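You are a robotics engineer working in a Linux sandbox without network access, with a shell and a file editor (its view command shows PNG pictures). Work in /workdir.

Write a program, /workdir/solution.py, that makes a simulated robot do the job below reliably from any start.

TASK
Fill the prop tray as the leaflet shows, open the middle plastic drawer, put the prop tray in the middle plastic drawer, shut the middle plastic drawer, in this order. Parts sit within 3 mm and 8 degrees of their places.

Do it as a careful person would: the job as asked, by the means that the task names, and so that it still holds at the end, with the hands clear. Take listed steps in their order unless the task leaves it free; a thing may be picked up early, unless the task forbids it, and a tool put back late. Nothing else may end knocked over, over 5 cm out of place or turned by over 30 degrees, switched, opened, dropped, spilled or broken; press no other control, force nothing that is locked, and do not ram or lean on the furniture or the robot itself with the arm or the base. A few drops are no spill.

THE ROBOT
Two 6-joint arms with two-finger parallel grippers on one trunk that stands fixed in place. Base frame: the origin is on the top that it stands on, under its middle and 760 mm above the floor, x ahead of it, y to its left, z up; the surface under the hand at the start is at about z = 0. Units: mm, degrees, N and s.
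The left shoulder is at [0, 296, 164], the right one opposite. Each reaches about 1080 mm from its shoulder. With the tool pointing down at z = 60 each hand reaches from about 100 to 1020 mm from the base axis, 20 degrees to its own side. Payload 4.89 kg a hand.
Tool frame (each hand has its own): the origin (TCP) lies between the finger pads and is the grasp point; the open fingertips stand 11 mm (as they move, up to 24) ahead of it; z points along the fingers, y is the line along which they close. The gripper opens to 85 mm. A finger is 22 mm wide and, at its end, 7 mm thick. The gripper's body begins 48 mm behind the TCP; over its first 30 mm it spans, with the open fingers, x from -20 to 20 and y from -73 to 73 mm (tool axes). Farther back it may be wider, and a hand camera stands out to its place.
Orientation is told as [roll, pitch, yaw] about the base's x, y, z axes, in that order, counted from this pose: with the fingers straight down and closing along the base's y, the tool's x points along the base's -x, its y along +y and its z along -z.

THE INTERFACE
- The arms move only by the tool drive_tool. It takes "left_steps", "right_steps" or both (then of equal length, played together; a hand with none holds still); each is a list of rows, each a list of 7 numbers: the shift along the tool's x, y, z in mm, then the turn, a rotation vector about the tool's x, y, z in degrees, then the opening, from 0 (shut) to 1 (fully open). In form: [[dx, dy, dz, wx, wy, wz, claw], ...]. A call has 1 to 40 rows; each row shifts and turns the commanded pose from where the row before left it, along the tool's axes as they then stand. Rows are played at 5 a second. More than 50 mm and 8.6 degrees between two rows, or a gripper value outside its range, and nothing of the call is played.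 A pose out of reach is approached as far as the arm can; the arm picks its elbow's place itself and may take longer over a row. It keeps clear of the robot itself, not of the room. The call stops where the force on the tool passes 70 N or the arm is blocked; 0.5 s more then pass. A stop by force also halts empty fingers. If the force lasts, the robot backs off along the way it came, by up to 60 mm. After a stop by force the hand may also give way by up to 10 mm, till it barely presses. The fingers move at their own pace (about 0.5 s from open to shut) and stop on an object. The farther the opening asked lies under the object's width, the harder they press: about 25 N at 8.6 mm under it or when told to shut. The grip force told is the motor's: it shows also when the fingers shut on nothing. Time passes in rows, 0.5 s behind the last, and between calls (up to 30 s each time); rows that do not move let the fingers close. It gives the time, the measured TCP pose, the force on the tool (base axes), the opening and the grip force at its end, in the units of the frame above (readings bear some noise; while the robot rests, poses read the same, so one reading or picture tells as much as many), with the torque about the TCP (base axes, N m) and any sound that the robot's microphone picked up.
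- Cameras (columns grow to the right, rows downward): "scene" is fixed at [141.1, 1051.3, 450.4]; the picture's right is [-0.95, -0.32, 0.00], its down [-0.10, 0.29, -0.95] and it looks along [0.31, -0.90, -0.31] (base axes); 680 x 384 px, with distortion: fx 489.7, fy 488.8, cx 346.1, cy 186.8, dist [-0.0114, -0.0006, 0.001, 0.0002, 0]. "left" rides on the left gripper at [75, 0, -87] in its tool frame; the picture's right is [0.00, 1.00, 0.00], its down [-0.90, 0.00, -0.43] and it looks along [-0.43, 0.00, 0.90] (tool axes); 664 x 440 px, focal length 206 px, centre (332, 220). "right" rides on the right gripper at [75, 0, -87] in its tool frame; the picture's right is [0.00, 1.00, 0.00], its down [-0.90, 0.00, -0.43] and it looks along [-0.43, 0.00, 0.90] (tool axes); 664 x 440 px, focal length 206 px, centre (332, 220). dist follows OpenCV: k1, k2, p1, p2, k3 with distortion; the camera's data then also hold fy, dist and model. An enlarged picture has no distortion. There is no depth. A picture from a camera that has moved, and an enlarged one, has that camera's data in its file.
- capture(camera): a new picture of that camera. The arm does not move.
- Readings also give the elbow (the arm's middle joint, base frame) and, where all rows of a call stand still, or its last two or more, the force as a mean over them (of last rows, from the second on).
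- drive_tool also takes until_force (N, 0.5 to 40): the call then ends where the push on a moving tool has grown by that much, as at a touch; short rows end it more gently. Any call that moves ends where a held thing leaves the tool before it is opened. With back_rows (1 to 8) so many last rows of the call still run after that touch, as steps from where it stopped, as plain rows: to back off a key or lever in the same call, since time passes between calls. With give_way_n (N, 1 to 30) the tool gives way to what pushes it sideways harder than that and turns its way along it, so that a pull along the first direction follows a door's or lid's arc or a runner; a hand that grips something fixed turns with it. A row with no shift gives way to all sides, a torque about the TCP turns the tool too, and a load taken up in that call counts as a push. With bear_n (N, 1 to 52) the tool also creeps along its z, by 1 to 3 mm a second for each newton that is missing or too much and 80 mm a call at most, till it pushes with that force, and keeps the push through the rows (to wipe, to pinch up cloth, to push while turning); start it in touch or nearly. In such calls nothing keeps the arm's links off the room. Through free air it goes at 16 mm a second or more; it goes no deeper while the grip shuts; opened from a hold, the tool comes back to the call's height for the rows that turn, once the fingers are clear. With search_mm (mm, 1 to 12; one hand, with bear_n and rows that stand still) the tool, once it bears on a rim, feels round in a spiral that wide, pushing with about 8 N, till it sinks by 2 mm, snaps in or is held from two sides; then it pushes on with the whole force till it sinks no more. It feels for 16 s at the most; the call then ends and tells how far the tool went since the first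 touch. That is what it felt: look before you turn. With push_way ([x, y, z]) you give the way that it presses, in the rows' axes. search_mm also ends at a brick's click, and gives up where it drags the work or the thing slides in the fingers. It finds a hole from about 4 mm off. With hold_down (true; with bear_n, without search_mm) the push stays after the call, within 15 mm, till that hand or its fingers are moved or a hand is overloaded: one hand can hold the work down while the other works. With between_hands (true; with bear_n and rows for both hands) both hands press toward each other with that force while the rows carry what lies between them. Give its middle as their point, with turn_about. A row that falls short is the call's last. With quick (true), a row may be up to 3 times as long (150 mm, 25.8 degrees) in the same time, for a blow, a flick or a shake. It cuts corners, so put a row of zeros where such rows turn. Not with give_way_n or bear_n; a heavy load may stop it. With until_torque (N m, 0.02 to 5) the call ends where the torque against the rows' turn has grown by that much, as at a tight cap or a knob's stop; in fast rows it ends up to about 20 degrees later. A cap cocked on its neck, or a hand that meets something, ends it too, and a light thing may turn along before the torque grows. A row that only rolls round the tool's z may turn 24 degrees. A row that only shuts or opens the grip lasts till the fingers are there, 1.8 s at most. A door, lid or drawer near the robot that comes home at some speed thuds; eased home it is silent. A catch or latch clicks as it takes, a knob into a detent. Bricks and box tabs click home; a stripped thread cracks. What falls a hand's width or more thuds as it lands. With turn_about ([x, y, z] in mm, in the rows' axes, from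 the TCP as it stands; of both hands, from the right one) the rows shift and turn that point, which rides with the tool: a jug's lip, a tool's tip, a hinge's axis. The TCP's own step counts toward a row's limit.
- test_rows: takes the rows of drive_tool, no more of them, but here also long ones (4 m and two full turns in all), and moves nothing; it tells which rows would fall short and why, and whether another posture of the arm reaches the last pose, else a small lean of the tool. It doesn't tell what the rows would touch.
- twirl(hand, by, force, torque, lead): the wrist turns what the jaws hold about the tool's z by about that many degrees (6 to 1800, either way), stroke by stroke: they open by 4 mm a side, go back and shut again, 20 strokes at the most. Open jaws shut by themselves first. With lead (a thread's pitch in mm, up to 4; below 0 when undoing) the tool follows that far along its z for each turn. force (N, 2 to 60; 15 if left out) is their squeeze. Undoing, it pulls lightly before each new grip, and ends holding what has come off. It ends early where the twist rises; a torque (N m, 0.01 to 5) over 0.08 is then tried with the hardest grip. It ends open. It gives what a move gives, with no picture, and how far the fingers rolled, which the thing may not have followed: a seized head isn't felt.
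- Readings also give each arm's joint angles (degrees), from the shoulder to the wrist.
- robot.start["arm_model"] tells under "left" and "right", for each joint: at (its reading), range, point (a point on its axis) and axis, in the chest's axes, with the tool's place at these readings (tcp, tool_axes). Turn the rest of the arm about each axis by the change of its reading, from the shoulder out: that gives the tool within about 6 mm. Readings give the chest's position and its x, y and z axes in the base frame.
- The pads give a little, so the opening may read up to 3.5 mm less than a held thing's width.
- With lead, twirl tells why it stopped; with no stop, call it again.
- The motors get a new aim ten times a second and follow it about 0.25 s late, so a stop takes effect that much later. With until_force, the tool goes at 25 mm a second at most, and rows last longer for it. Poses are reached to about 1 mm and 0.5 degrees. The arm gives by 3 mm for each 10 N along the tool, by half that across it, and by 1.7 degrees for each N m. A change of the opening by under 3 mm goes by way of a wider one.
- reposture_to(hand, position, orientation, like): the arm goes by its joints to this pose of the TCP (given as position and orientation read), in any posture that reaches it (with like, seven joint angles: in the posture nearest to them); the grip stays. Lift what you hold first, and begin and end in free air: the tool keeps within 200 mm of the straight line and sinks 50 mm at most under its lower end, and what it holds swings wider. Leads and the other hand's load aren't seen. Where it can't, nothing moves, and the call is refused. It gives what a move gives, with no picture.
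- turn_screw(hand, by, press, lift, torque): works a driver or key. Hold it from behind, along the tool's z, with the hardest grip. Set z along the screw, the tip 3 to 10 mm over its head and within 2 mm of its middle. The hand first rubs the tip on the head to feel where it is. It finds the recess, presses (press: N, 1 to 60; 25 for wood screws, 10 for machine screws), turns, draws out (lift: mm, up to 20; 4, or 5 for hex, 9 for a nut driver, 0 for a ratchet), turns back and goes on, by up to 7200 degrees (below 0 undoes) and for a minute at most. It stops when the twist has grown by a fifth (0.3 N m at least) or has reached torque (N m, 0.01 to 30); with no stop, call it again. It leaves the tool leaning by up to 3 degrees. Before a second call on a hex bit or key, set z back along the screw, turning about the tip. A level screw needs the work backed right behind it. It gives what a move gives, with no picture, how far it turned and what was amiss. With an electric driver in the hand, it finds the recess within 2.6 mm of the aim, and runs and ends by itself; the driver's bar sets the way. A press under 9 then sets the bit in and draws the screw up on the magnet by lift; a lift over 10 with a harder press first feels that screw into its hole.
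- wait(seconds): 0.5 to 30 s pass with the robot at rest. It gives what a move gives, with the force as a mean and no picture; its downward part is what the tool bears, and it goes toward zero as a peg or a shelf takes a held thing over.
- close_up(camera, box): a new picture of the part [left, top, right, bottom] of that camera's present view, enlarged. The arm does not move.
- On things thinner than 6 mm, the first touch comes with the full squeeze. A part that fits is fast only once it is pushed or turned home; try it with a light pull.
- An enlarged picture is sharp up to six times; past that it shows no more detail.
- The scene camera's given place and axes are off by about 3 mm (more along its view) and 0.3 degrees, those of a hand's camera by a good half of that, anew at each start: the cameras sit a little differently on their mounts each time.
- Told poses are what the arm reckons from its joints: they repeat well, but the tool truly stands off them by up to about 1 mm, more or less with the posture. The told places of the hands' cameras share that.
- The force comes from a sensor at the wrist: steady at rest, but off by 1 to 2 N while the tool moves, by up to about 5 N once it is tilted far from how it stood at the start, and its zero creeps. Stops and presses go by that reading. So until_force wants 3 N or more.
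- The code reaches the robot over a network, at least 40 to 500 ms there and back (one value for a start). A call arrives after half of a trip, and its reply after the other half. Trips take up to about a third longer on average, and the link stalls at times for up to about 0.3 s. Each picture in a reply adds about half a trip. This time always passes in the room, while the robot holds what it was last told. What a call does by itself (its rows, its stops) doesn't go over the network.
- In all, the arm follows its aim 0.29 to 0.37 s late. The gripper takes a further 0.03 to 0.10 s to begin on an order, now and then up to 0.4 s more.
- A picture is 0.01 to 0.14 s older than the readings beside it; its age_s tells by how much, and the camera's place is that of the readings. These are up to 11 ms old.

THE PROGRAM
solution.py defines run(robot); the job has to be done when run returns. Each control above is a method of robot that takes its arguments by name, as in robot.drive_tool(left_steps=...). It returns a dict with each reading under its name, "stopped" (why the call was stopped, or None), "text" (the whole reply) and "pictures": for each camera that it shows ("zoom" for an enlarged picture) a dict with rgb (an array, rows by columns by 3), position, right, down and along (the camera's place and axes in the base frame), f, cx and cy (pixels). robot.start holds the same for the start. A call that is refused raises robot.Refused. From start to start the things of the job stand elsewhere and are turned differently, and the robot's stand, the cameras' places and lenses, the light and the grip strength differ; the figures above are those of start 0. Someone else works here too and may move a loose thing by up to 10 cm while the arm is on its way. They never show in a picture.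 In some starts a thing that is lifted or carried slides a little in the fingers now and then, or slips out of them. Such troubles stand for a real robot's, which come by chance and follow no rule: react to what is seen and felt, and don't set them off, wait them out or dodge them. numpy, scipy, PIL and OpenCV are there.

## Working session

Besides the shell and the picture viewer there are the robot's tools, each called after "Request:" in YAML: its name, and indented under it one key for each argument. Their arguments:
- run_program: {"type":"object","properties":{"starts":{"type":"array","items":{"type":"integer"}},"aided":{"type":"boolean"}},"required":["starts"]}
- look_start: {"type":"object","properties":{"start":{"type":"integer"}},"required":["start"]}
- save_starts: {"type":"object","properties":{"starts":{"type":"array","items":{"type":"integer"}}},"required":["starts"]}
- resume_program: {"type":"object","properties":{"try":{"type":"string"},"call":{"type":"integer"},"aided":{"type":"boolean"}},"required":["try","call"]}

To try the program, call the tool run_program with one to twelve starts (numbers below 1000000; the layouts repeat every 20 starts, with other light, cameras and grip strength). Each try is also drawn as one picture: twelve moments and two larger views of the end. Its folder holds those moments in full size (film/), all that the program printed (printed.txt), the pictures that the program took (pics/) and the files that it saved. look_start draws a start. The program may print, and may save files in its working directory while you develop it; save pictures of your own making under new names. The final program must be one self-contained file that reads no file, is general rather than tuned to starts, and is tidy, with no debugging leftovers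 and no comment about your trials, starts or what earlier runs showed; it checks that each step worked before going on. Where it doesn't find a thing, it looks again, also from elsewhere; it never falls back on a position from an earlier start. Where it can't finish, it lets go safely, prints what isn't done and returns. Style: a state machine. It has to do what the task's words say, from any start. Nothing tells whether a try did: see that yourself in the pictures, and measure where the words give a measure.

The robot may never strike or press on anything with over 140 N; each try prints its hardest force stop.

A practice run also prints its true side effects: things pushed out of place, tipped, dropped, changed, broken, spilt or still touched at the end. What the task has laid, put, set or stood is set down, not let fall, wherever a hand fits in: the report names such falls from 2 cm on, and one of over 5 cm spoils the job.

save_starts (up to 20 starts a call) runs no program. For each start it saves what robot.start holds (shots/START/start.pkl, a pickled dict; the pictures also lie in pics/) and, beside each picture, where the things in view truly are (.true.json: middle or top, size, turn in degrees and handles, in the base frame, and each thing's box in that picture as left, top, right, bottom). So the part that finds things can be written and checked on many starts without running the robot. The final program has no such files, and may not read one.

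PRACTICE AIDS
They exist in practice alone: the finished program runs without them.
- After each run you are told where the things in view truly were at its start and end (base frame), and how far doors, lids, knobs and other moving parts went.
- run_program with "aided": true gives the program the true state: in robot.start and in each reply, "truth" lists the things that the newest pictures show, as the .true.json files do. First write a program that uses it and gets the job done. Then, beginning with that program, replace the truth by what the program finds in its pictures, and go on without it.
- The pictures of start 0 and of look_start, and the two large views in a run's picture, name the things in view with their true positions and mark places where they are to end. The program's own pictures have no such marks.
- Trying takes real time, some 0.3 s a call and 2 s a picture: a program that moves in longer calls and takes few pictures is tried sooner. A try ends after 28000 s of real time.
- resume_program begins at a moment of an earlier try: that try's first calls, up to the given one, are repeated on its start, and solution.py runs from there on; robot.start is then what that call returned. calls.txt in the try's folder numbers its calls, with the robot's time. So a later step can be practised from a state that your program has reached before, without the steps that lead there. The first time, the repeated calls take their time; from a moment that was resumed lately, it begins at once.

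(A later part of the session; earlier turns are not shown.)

View /workdir/v/m0.png

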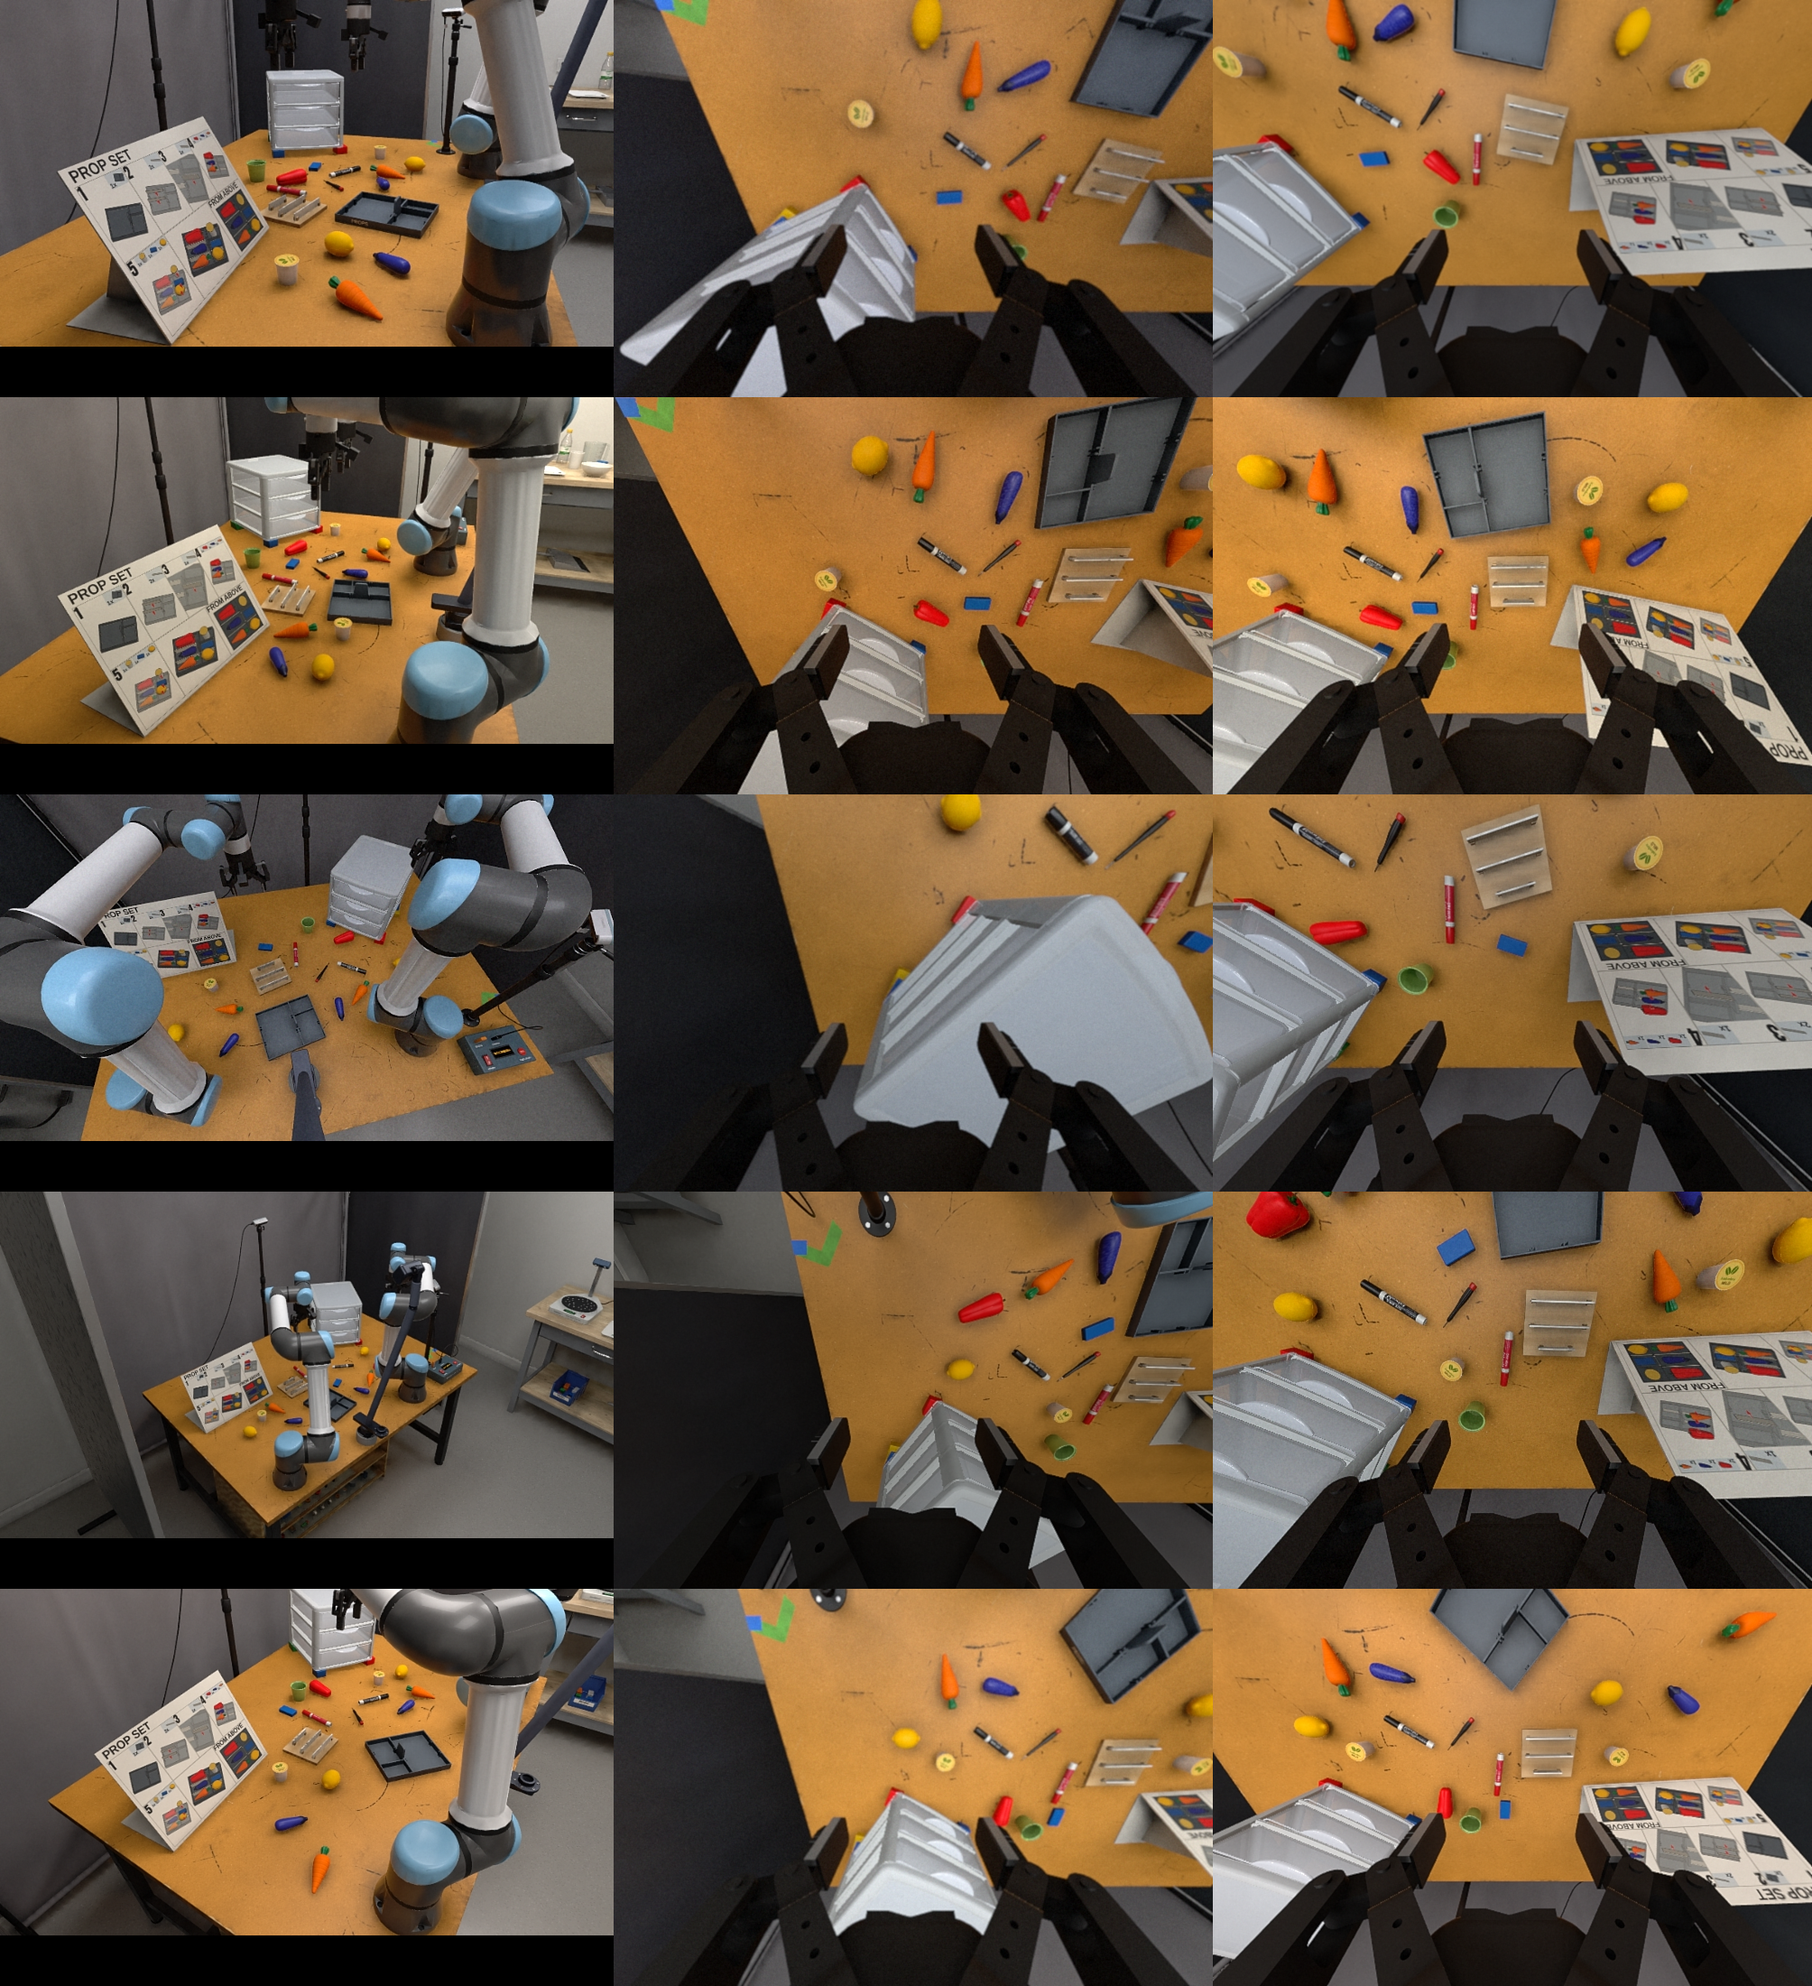

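View /workdir/v/m1.png

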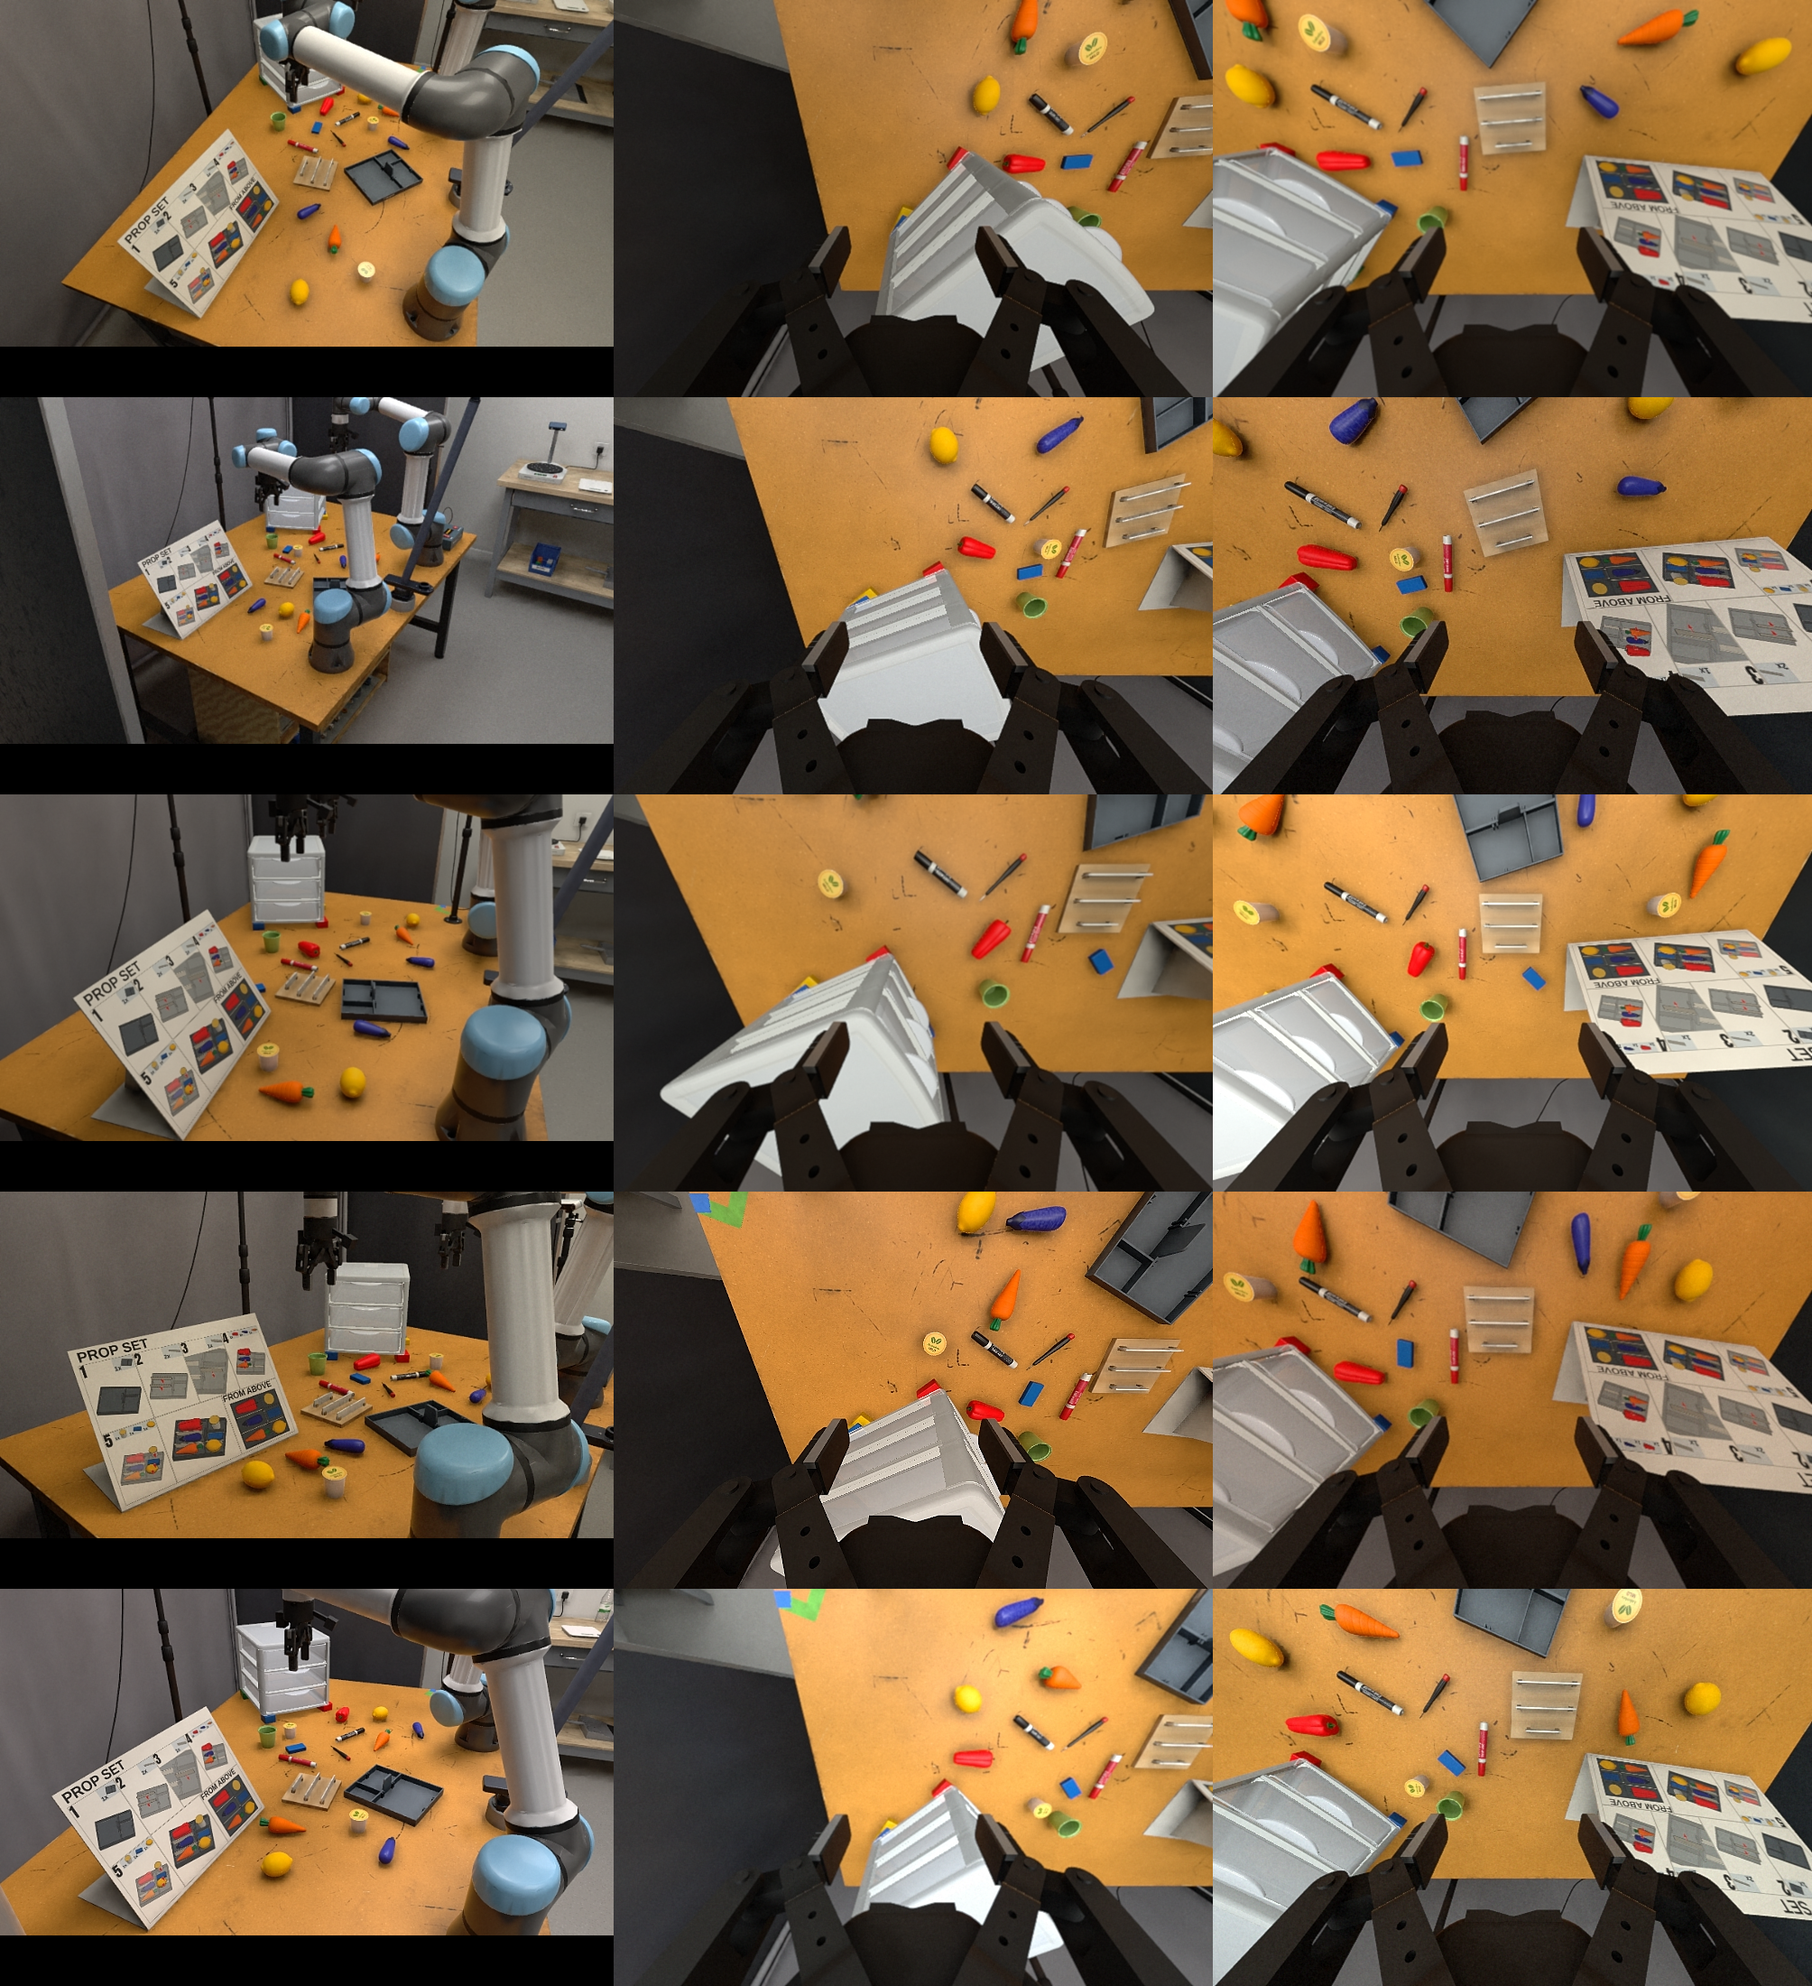

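View /workdir/v/m2.png

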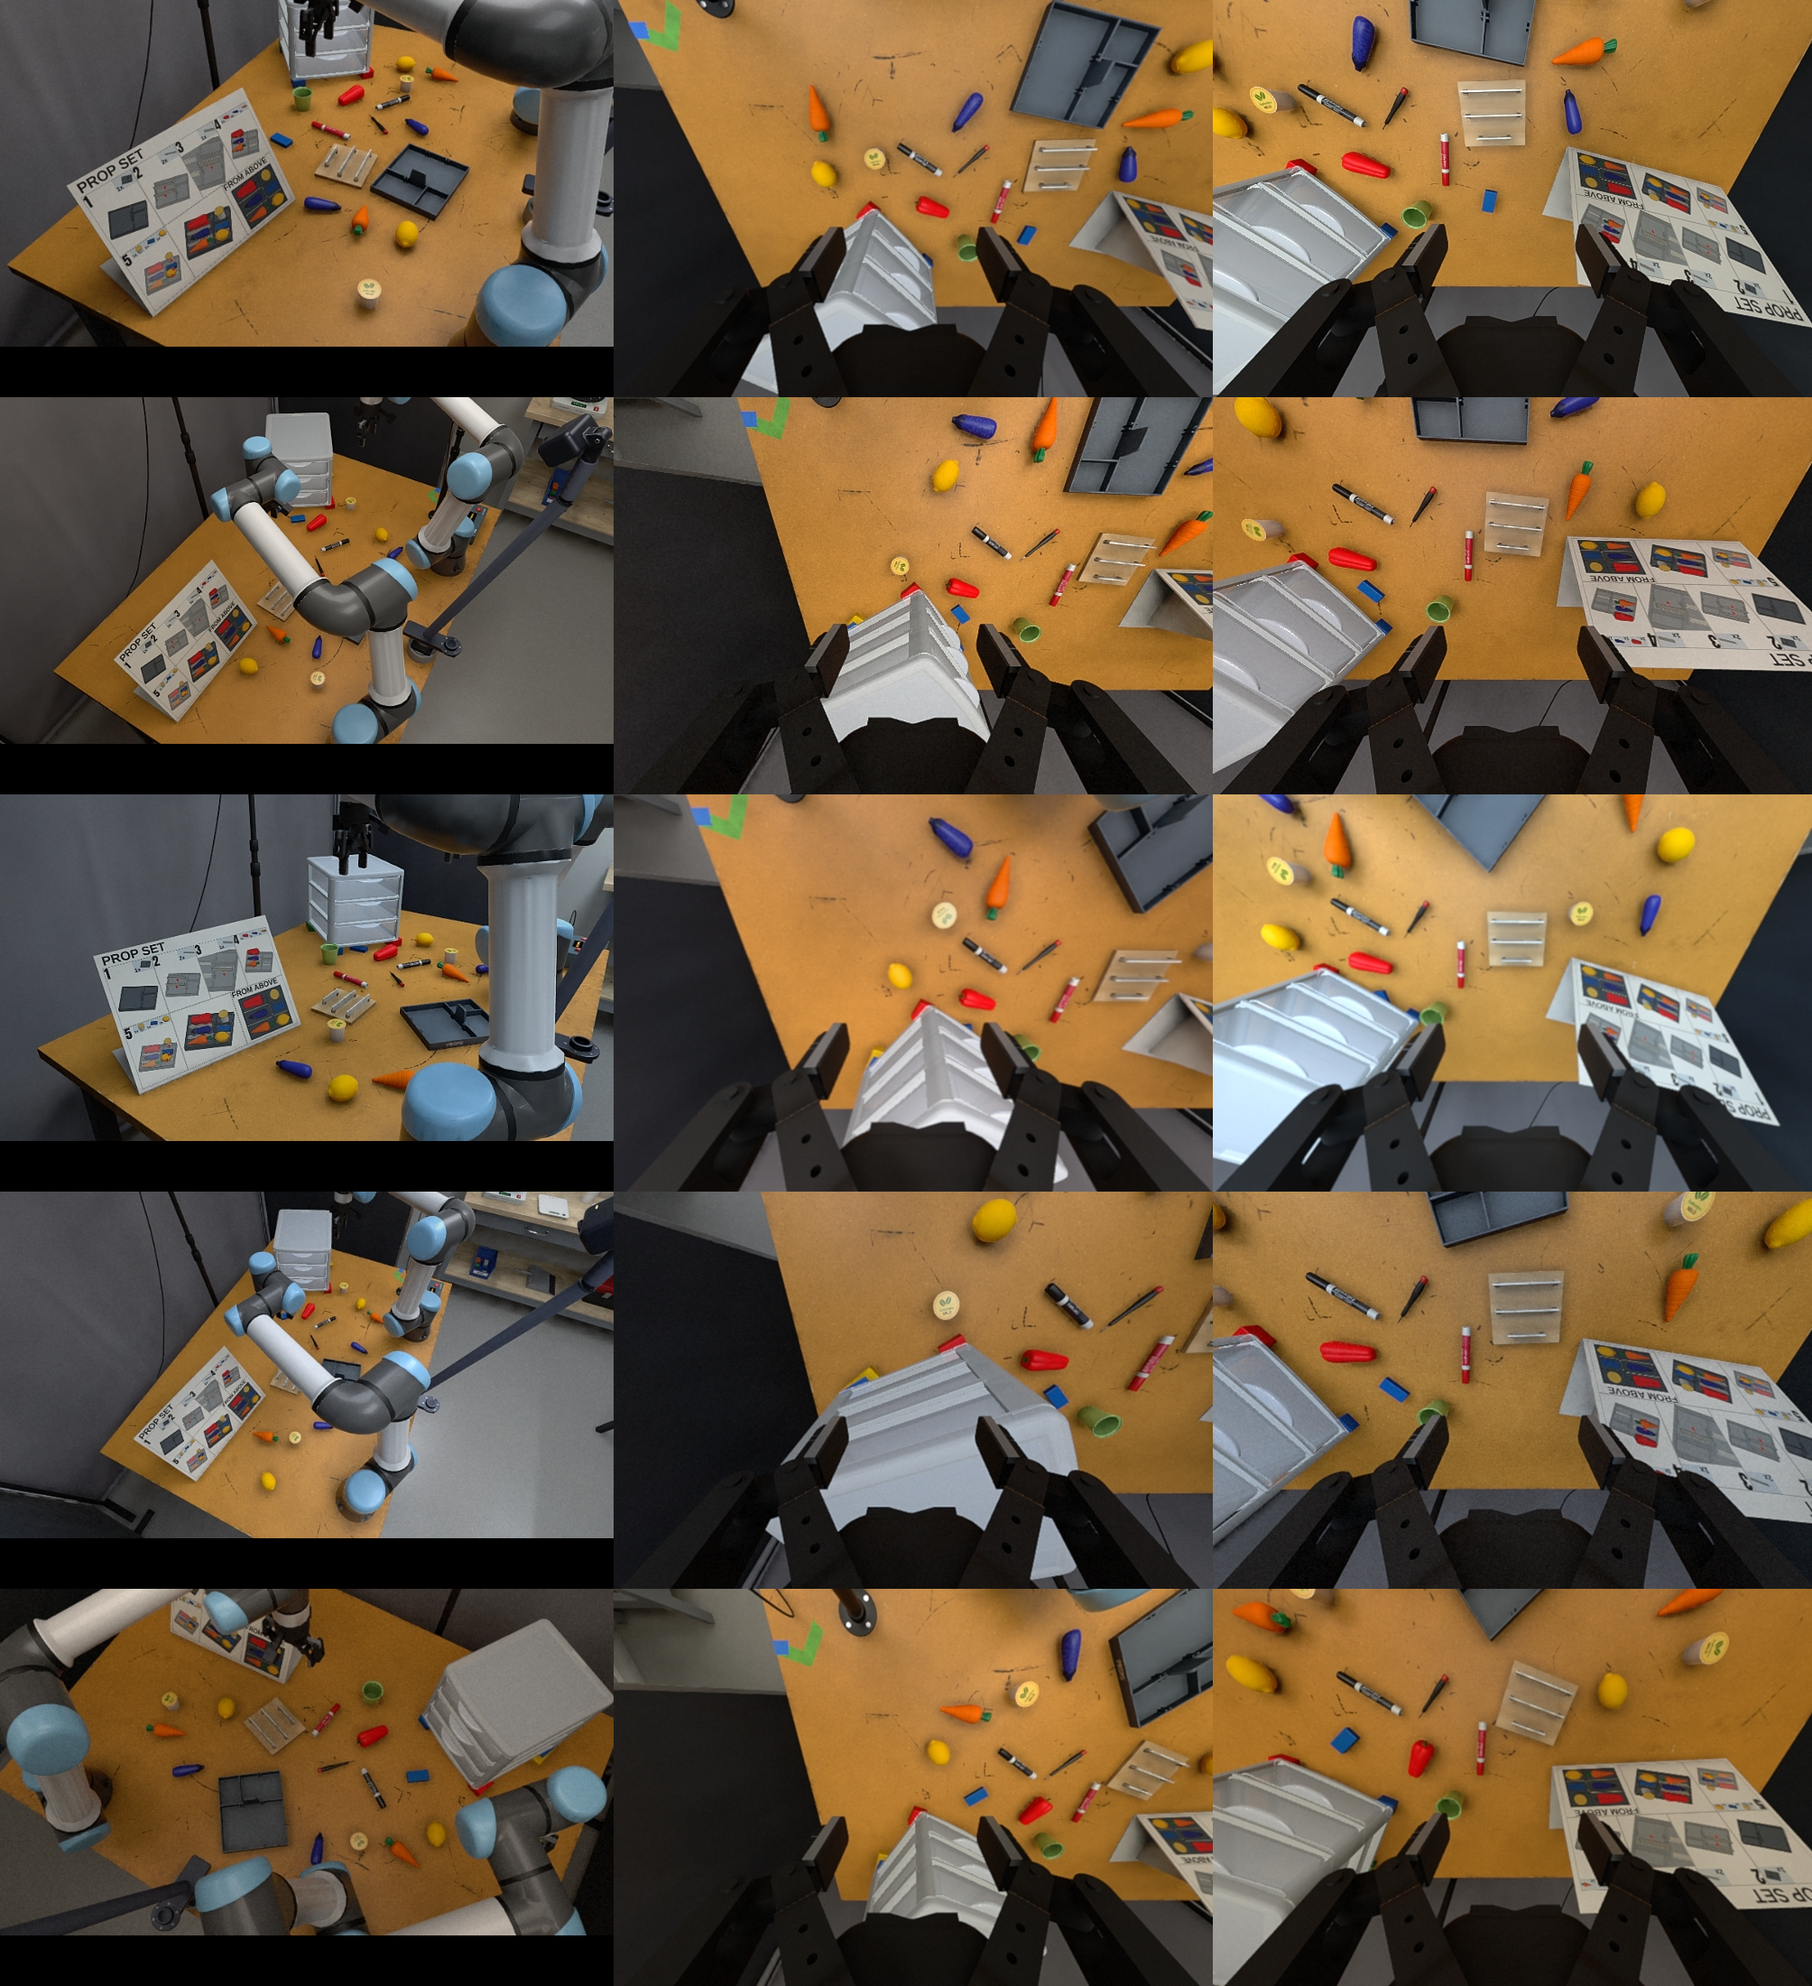

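View /workdir/v/m3.png

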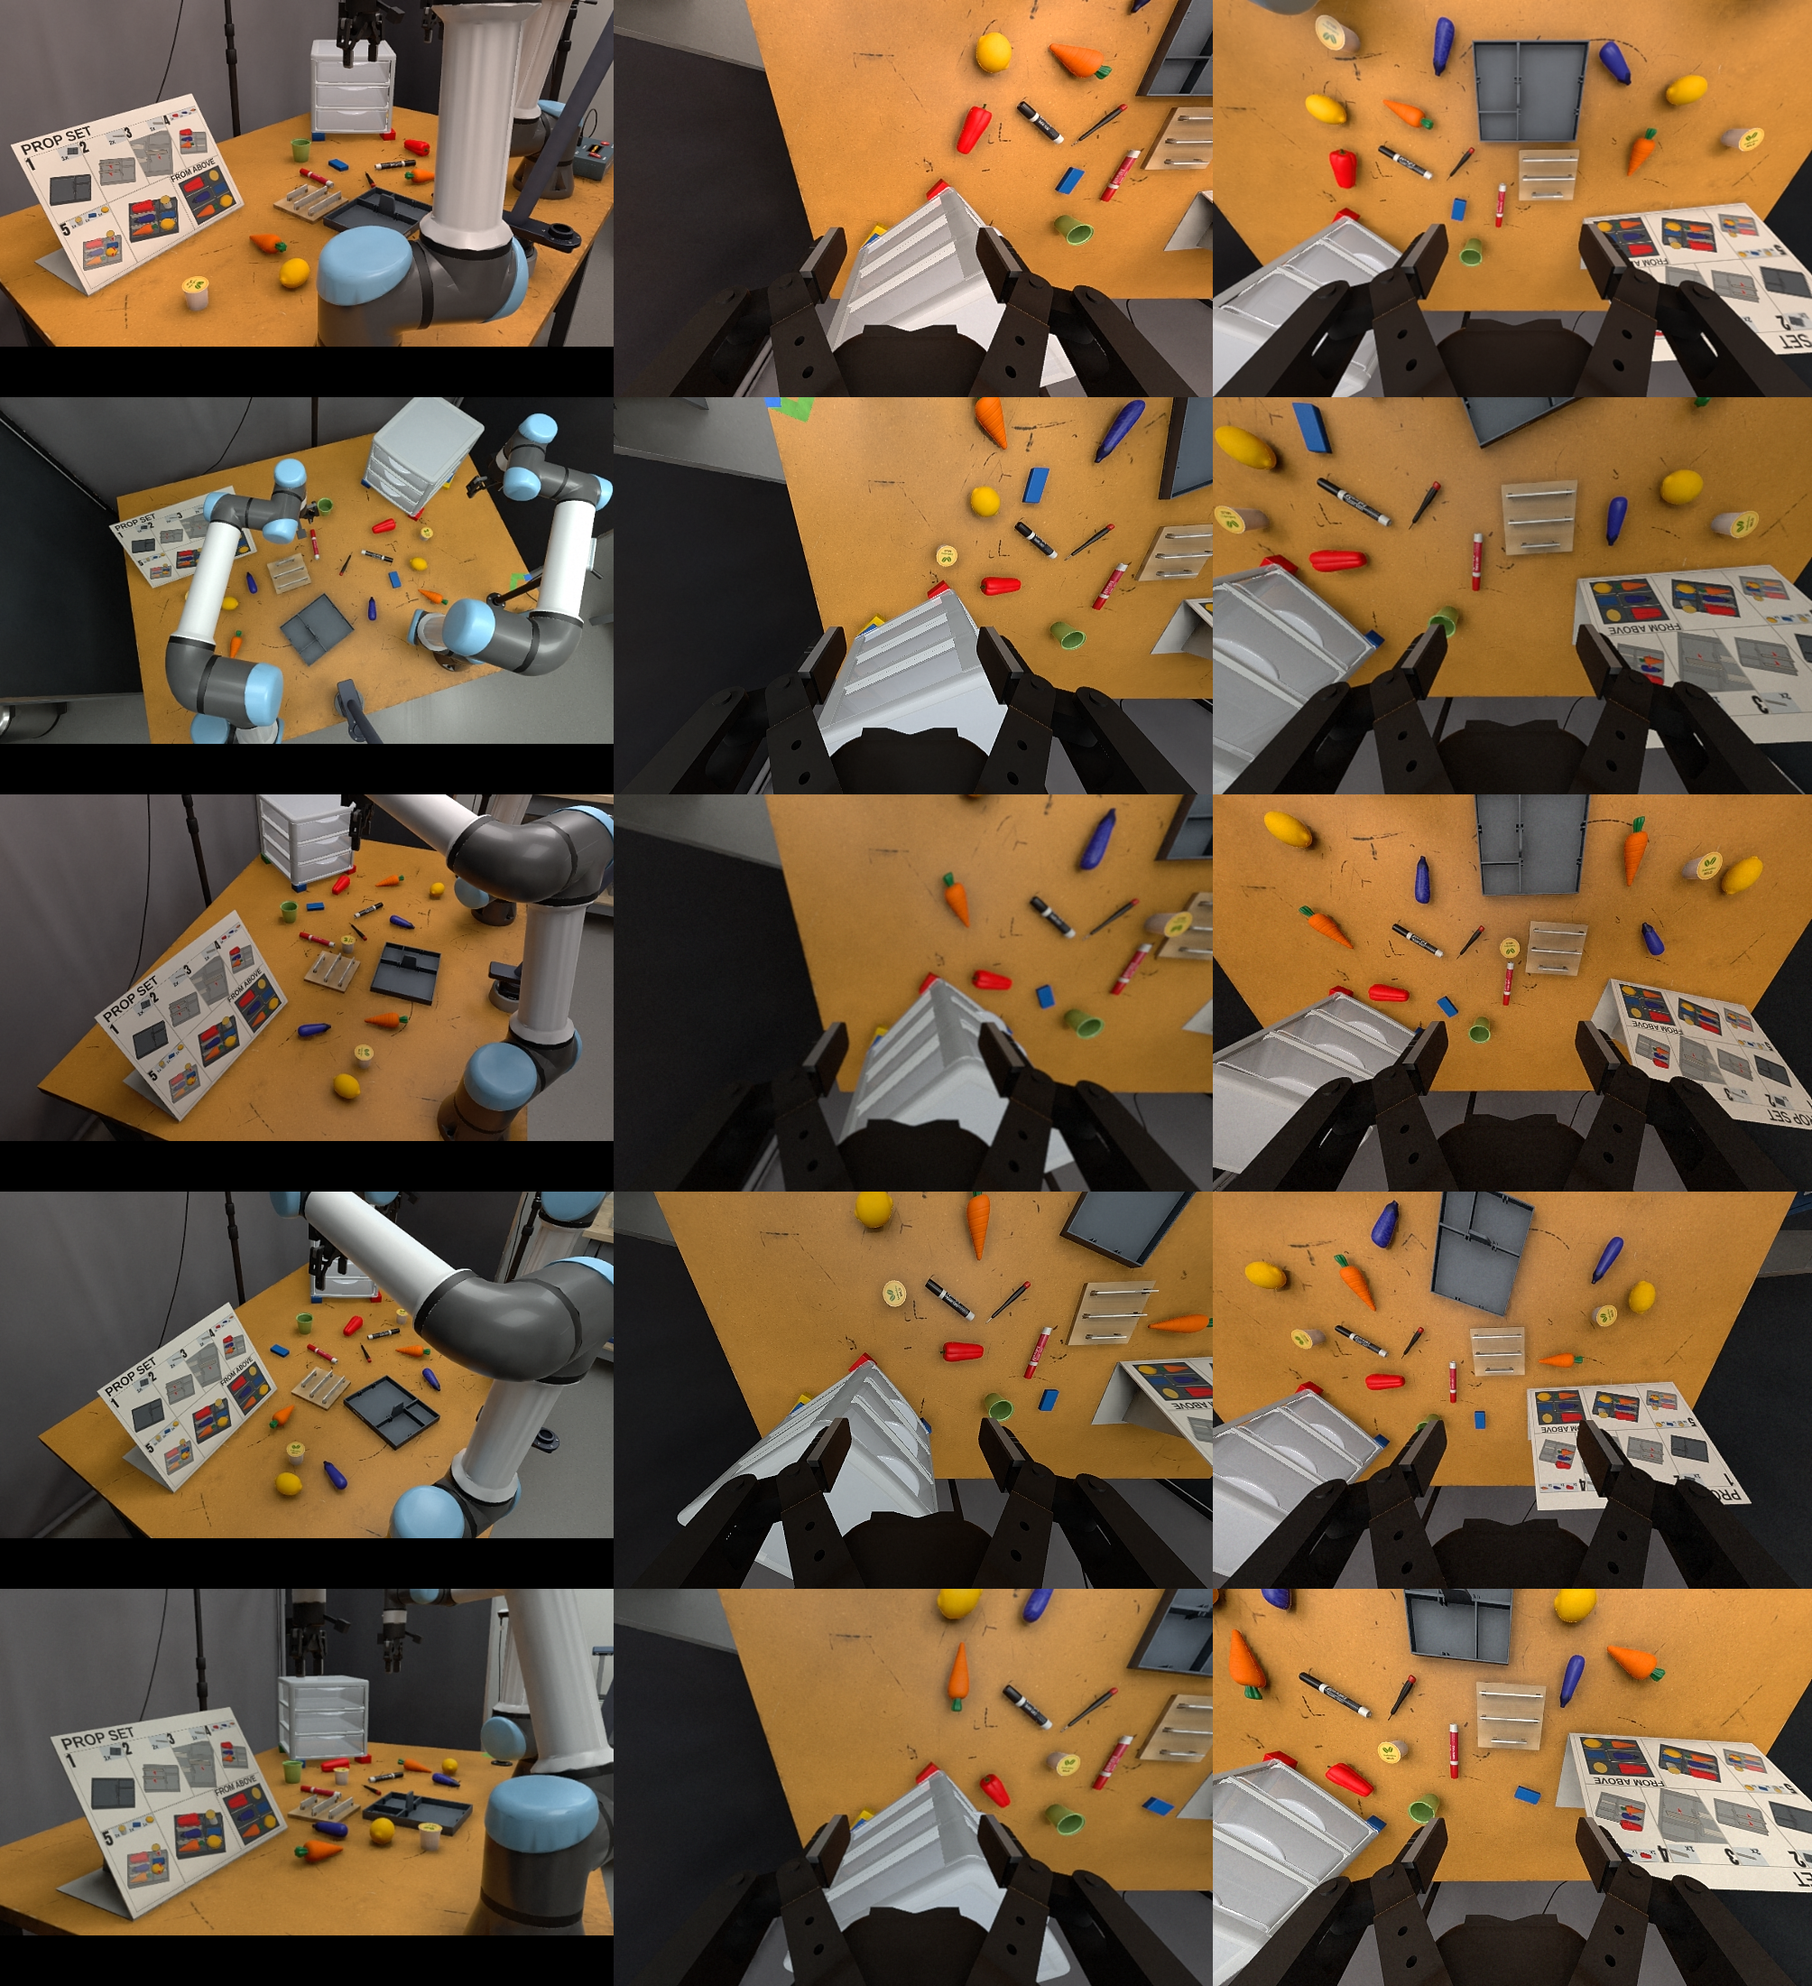

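```bash
cd /workdir; mkdir -p dev; cat > dev/base0.py <<'E'
import numpy as np, cv2, pickle
from scipy.spatial.transform import Rotation as Rot
from PIL import Image
R0=np.diag([-1.,1,-1])
def rmat(o): return Rot.from_euler('xyz',o,degrees=True).as_matrix()@R0
class Bot:
    def __init__(s,robot):
        s.r=robot; s.last=robot.start; s.claw={'left':1.,'right':1.}; s.n=0
    def pose(s,h): return np.array(s.last[h+'_position'],float), rmat(s.last[h+'_orientation'])
    def rows(s,p0,Ra,p1,Rb,claw,step=45,turn=8):
        rv=Rot.from_matrix(Ra.T@Rb).as_rotvec(degrees=True)
        n=int(max(1,np.ceil(np.linalg.norm(p1-p0)/step),np.ceil(np.linalg.norm(rv)/turn)))
        out=[];R=Ra
        for i in range(n):
            out.append([*map(float,R.T@(p1-p0)/n),*map(float,rv/n),claw]); R=R@Rot.from_rotvec(rv/n,degrees=True).as_matrix()
        return out
    def go(s,h,p,R=None,claw=None,step=45,turn=8,**kw):
        p0,Ra=s.pose(h)
        if R is None: R=Ra
        R=np.array(R,float)
        if R.shape==(3,): R=rmat(R)
        if claw is not None: s.claw[h]=claw
        rows=s.rows(p0,Ra,np.array(p,float),R,s.claw[h],step,turn)
        for i in range(0,len(rows),40):
            s.last=s.r.drive_tool(**{h+'_steps':rows[i:i+40]},**kw)
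            if s.last['stopped']: break
        s.say(h,p)
        return s.last
    def say(s,h,p=''):
        l=s.last
        print(l['time_s'],h,np.round(p,1) if len(p) else '',l[h+'_position'],l[h+'_orientation'],'F',l[h+'_contact_force'],'T',l[h+'_wrist_torque'],'gap',l[h+'_finger_gap'],l[h+'_grasp_force'],'J',l[h+'_joint angles'],l['stopped'])
    def keep(s,name,pic):
        Image.fromarray(pic['rgb']).save(name+'.png'); pickle.dump(pic,open(name+'.pkl','wb'))
    def cap(s,cam,name):
        r=s.r.capture(camera=cam); s.keep(name,r['pictures'][cam]); return r['pictures'][cam]
    def zoom(s,cam,box,name):
        r=s.r.close_up(camera=cam,box=[int(b) for b in box]); s.keep(name,r['pictures']['zoom']); return r['pictures']['zoom']
E
cat > dev/e1.py <<'E'
def run(robot):
    b=Bot(robot)
    print([ (t['name']) for t in robot.start['truth']])
    b.zoom('scene',[70,130,335,360],'leaf_all')
    r=robot.close_up(camera='scene',box=[240,205,335,300]); print(r['text']); print(r.keys()); print({k:(v if k!='rgb' else v.shape) for k,v in r['pictures']['zoom'].items()})
    b.keep('leaf_above',r['pictures']['zoom'])
    r=b.go('left',[480,330,270],[0,-30,0]); print(r['text']); print(r.keys(), r['pictures'].keys())
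    b.cap('left','L0')
    for i,(x,y) in enumerate([(160,40),(300,40),(440,40),(160,140),(300,140),(440,140)]):
        b.zoom('left',[x-20,y-10,x+150,y+110],f'Lz{i}')
    b.go('left',[330,5,160],[0,10,0])
    b.cap('left','T0')
    b.zoom('left',[200,20,470,280],'Tz')
    b.go('left',[520,50,120],[0,0,0])
    b.cap('left','K0')
    b.zoom('left',[230,100,440,290],'Kz')
    b.go('right',[600,-200,230],[0,-45,-61])
    b.cap('right','D0')
    b.zoom('right',[180,40,490,300],'Dz')
    b.zoom('scene',[350,70,470,190],'Ds')
E
cat dev/base0.py dev/e1.py > solution.py
```

```text
(no output)
```

Request:
run_program:
  starts: [8]
  aided: true

```text
start 8: the program ran to its end; ended at 14 s after 20 calls; force stops 0; side effects: none; picture: runs/002_start8/film.png
truly, at the start (base frame, mm): prop tray middle [300.0, 5.0, 28.0], turned -114.0 degrees; long divider middle [473.0, 50.0, 22.0], turned -91.0 degrees; long divider middle [518.0, 49.0, 22.0], turned -91.0 degrees; short divider middle [563.0, 48.0, 22.0], turned -91.0 degrees; toy carrot middle [381.0, -276.0, 20.0], turned -20.0 degrees; toy eggplant middle [259.0, -252.0, 16.0], turned 91.0 degrees; toy pepper middle [631.0, -277.0, 22.0], turned -107.0 degrees; toy lemon middle [249.0, -355.0, 25.0], turned 139.0 degrees; flat wooden bar middle [587.0, -166.0, 8.0], turned -14.0 degrees; coffee pod middle [458.0, -413.0, 22.0], turned 67.0 degrees; toy carrot middle [420.0, 297.0, 20.0], turned 179.0 degrees; toy eggplant middle [390.0, 201.0, 16.0], turned -162.0 degrees; toy lemon middle [445.0, 411.0, 25.0], turned 14.0 degrees; coffee pod middle [317.0, 340.0, 22.0], turned -112.0 degrees; middle plastic drawer middle [747.0, -453.0, 136.0], slid to 0.0 (shut 0.0, open 210.0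); middle plastic drawer inside top [724.0, -411.0, 122.0], turned -151.0 degrees
truly, at the end (base frame, mm): prop tray middle [300.0, 5.0, 28.0], turned -114.0 degrees; long divider middle [473.0, 50.0, 22.0], turned -91.0 degrees; long divider middle [518.0, 49.0, 22.0], turned -91.0 degrees; short divider middle [563.0, 48.0, 22.0], turned -91.0 degrees; toy carrot middle [381.0, -276.0, 20.0], turned -20.0 degrees; toy eggplant middle [259.0, -252.0, 16.0], turned 91.0 degrees; toy pepper middle [631.0, -277.0, 22.0], turned -107.0 degrees; toy lemon middle [249.0, -355.0, 25.0], turned 139.0 degrees; flat wooden bar middle [587.0, -166.0, 8.0], turned -14.0 degrees; coffee pod middle [458.0, -413.0, 22.0], turned 67.0 degrees; toy carrot middle [420.0, 297.0, 20.0], turned 179.0 degrees; toy eggplant middle [390.0, 201.0, 16.0], turned -162.0 degrees; toy lemon middle [445.0, 411.0, 25.0], turned 14.0 degrees; coffee pod middle [317.0, 340.0, 22.0], turned -112.0 degrees; middle plastic drawer middle [747.0, -453.0, 136.0], slid to 0.0 (shut 0.0, open 210.0); middle plastic drawer inside top [724.0, -411.0, 122.0], turned -151.0 degrees
truly, parts that move: middle plastic drawer slides from 0 (shut) to 210 (open) mm: 0 at the start, 0 to 0 on the way, 0 at the end
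, 'toy lemon', 'flat wooden bar', 'coffee pod', 'toy carrot', 'toy eggplant', 'toy lemon', 'coffee pod', 'middle plastic drawer', 'middle plastic drawer inside']
4.04 times; it has an f, cx and cy of its own
dict_keys(['stopped', 'text', '4.04 times; it has an f, cx and cy of its own', 'truth', 'pictures'])
{'position': array([-113.7,  947.9,  523.8]), 'right': array([-0.7858, -0.6185,  0.    ]), 'down': array([-0.2041,  0.2593, -0.944 ]), 'along': array([ 0.5838, -0.7418, -0.33  ]), 'f': 2102.1, 'cx': 577.1, 'cy': -73.8, 'age_s': 0.045, 'rgb': (385, 680, 3)}
2.6 left [480 330 270] [479.9, 330.3, 269.5] [0.0, -29.9, -0.2] F [0.3, 1.1, -1.4] T [-0.12, -0.08, -0.05] gap 85.0 0.1 J [-8.9, -24.8, 0.0, 132.6, 137.4, 85.4, -7.9] None
time_s: 2.6
left_position: [479.9, 330.3, 269.5]
left_orientation: [0.0, -29.9, -0.2]
left_contact_force: [0.3, 1.1, -1.4]
left_wrist_torque: [-0.12, -0.08, -0.05]
left_finger_gap: 85.0
left_grasp_force: 0.1
left_joint angles: [-8.9, -24.8, 0.0, 132.6, 137.4, 85.4, -7.9]
left_elbow: [-115.1, 385.9, 549.9]
right_position: [457.3, -455.7, 329.3]
right_orientation: [0.0, 0.0, -0.1]
right_contact_force: [-0.1, 0.5, 0.1]
right_wrist_torque: [-0.08, -0.03, 0.01]
right_finger_gap: 85.0
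right_grasp_force: 0.1
right_joint angles: [-24.8, -15.9, 0.0, 106.1, 90.2, 90.0, -24.7]
right_elbow: [-43.3, -365.1, 572.8]
left joints allow a turn about the tool's z of: [160.0, -180.0]
chest position: [-0.1, -0.1, 164.0]
chest axes: [[1.0, 0.0001, 0.0], [-0.0001, 1.0, 0.0], [0.0, 0.0, 1.0]]
dict_keys(['stopped', 'text', 'time_s', 'left_position', 'left_orientation', 'left_contact_force', 'left_wrist_torque', 'left_finger_gap', 'left_grasp_force', 'left_joint angles', 'left_elbow', 'right_position', 'right_orientation', 'right_contact_force', 'right_wrist_torque', 'right_finger_gap', 'right_grasp_force', 'right_joint angles', 'right_elbow', "left joints allow a turn about the tool's z of", 'chest position', 'chest axes', 'truth', 'pictures']) dict_keys([])
7.5 left [330   5 160] [331.2, 4.6, 160.2] [0.0, 9.7, 0.0] F [-0.3, -0.3, 0.3] T [0.01, -0.05, -0.02] gap 85.0 0.1 J [38.2, 7.0, 0.0, 109.3, 108.6, 84.0, 37.8] None
9.7 left [520  50 120] [520.3, 50.1, 119.4] [0.0, 0.2, 0.0] F [-0.3, -0.1, 0.0] T [-0.02, -0.06, 0.0] gap 85.0 0.0 J [25.7, 19.3, 0.0, 101.9, 121.0, 89.9, 25.7] None
12.9 right [ 600 -200  230] [599.7, -199.9, 230.5] [-0.2, -45.0, -60.8] F [1.9, 0.9, 0.0] T [-0.12, 0.18, -0.23] gap 85.0 0.1 J [25.8, 16.6, 0.0, 99.9, 119.7, 134.9, 85.4] None
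```

```bash
cd /workdir; ls runs/002_start8 runs/002_start8/*/; cat runs/002_start8/calls.txt | cut -c1-200; cat > mont.py <<'E'
import sys
from PIL import Image
out=sys.argv[1]; nc=int(sys.argv[2]); fs=sys.argv[3:]
ims=[Image.open(f) for f in fs]
w=max(i.width for i in ims); h=max(i.height for i in ims)
W=Image.new('RGB',(w*nc,h*((len(ims)+nc-1)//nc)))
for k,i in enumerate(ims): W.paste(i,(w*(k%nc),h*(k//nc)))
W.save(out)
E
cd runs/002_start8; python3 ../../mont.py ../../v/a.png 3 leaf_all.png leaf_above.png L0.png Lz?.png;  python3 ../../mont.py ../../v/b.png 2 T0.png Tz.png K0.png Kz.png D0.png Dz.png Ds.png
```

```text
runs/002_start8:
D0.pkl
D0.png
Ds.pkl
Ds.png
Dz.pkl
Dz.png
K0.pkl
K0.png
Kz.pkl
Kz.png
L0.pkl
L0.png
Lz0.pkl
Lz0.png
Lz1.pkl
Lz1.png
Lz2.pkl
Lz2.png
Lz3.pkl
Lz3.png
Lz4.pkl
Lz4.png
Lz5.pkl
Lz5.png
T0.pkl
T0.png
Tz.pkl
Tz.png
calls.txt
film
film.png
leaf_above.pkl
leaf_above.png
leaf_all.pkl
leaf_all.png
pics
printed.txt
solution.py

runs/002_start8/film/:
00_0s.png
01_0s.png
02_7s.png
03_7s.png
04_7s.png
05_7s.png
06_13s.png
07_13s.png
08_13s.png
09_13s.png
10_14s.png
11_14s.png

runs/002_start8/pics/:
000_left.json
000_left.png
000_right.json
000_right.png
000_scene.json
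000_scene.png
001_zoom.json
001_zoom.png
002_zoom.json
002_zoom.png
004_left.json
004_left.png
005_zoom.json
005_zoom.png
006_zoom.json
006_zoom.png
007_zoom.json
007_zoom.png
008_zoom.json
008_zoom.png
009_zoom.json
009_zoom.png
010_zoom.json
010_zoom.png
013_left.json
013_left.png
014_zoom.json
014_zoom.png
016_left.json
016_left.png
017_zoom.json
017_zoom.png
020_right.json
020_right.png
021_zoom.json
021_zoom.png
022_zoom.json
022_zoom.png
1 0.1 s close_up
2 0.3 s close_up
3 2.6 s drive_tool
4 2.6 s capture
5 3.0 s close_up
6 3.4 s close_up
7 3.7 s close_up
8 4.1 s close_up
9 4.3 s close_up
10 4.6 s close_up
11 7.5 s drive_tool
12 7.5 s capture
13 7.8 s close_up
14 9.7 s drive_tool
15 9.8 s capture
16 10.0 s close_up
17 12.9 s drive_tool
18 12.9 s capture
19 13.2 s close_up
20 13.5 s close_up
```

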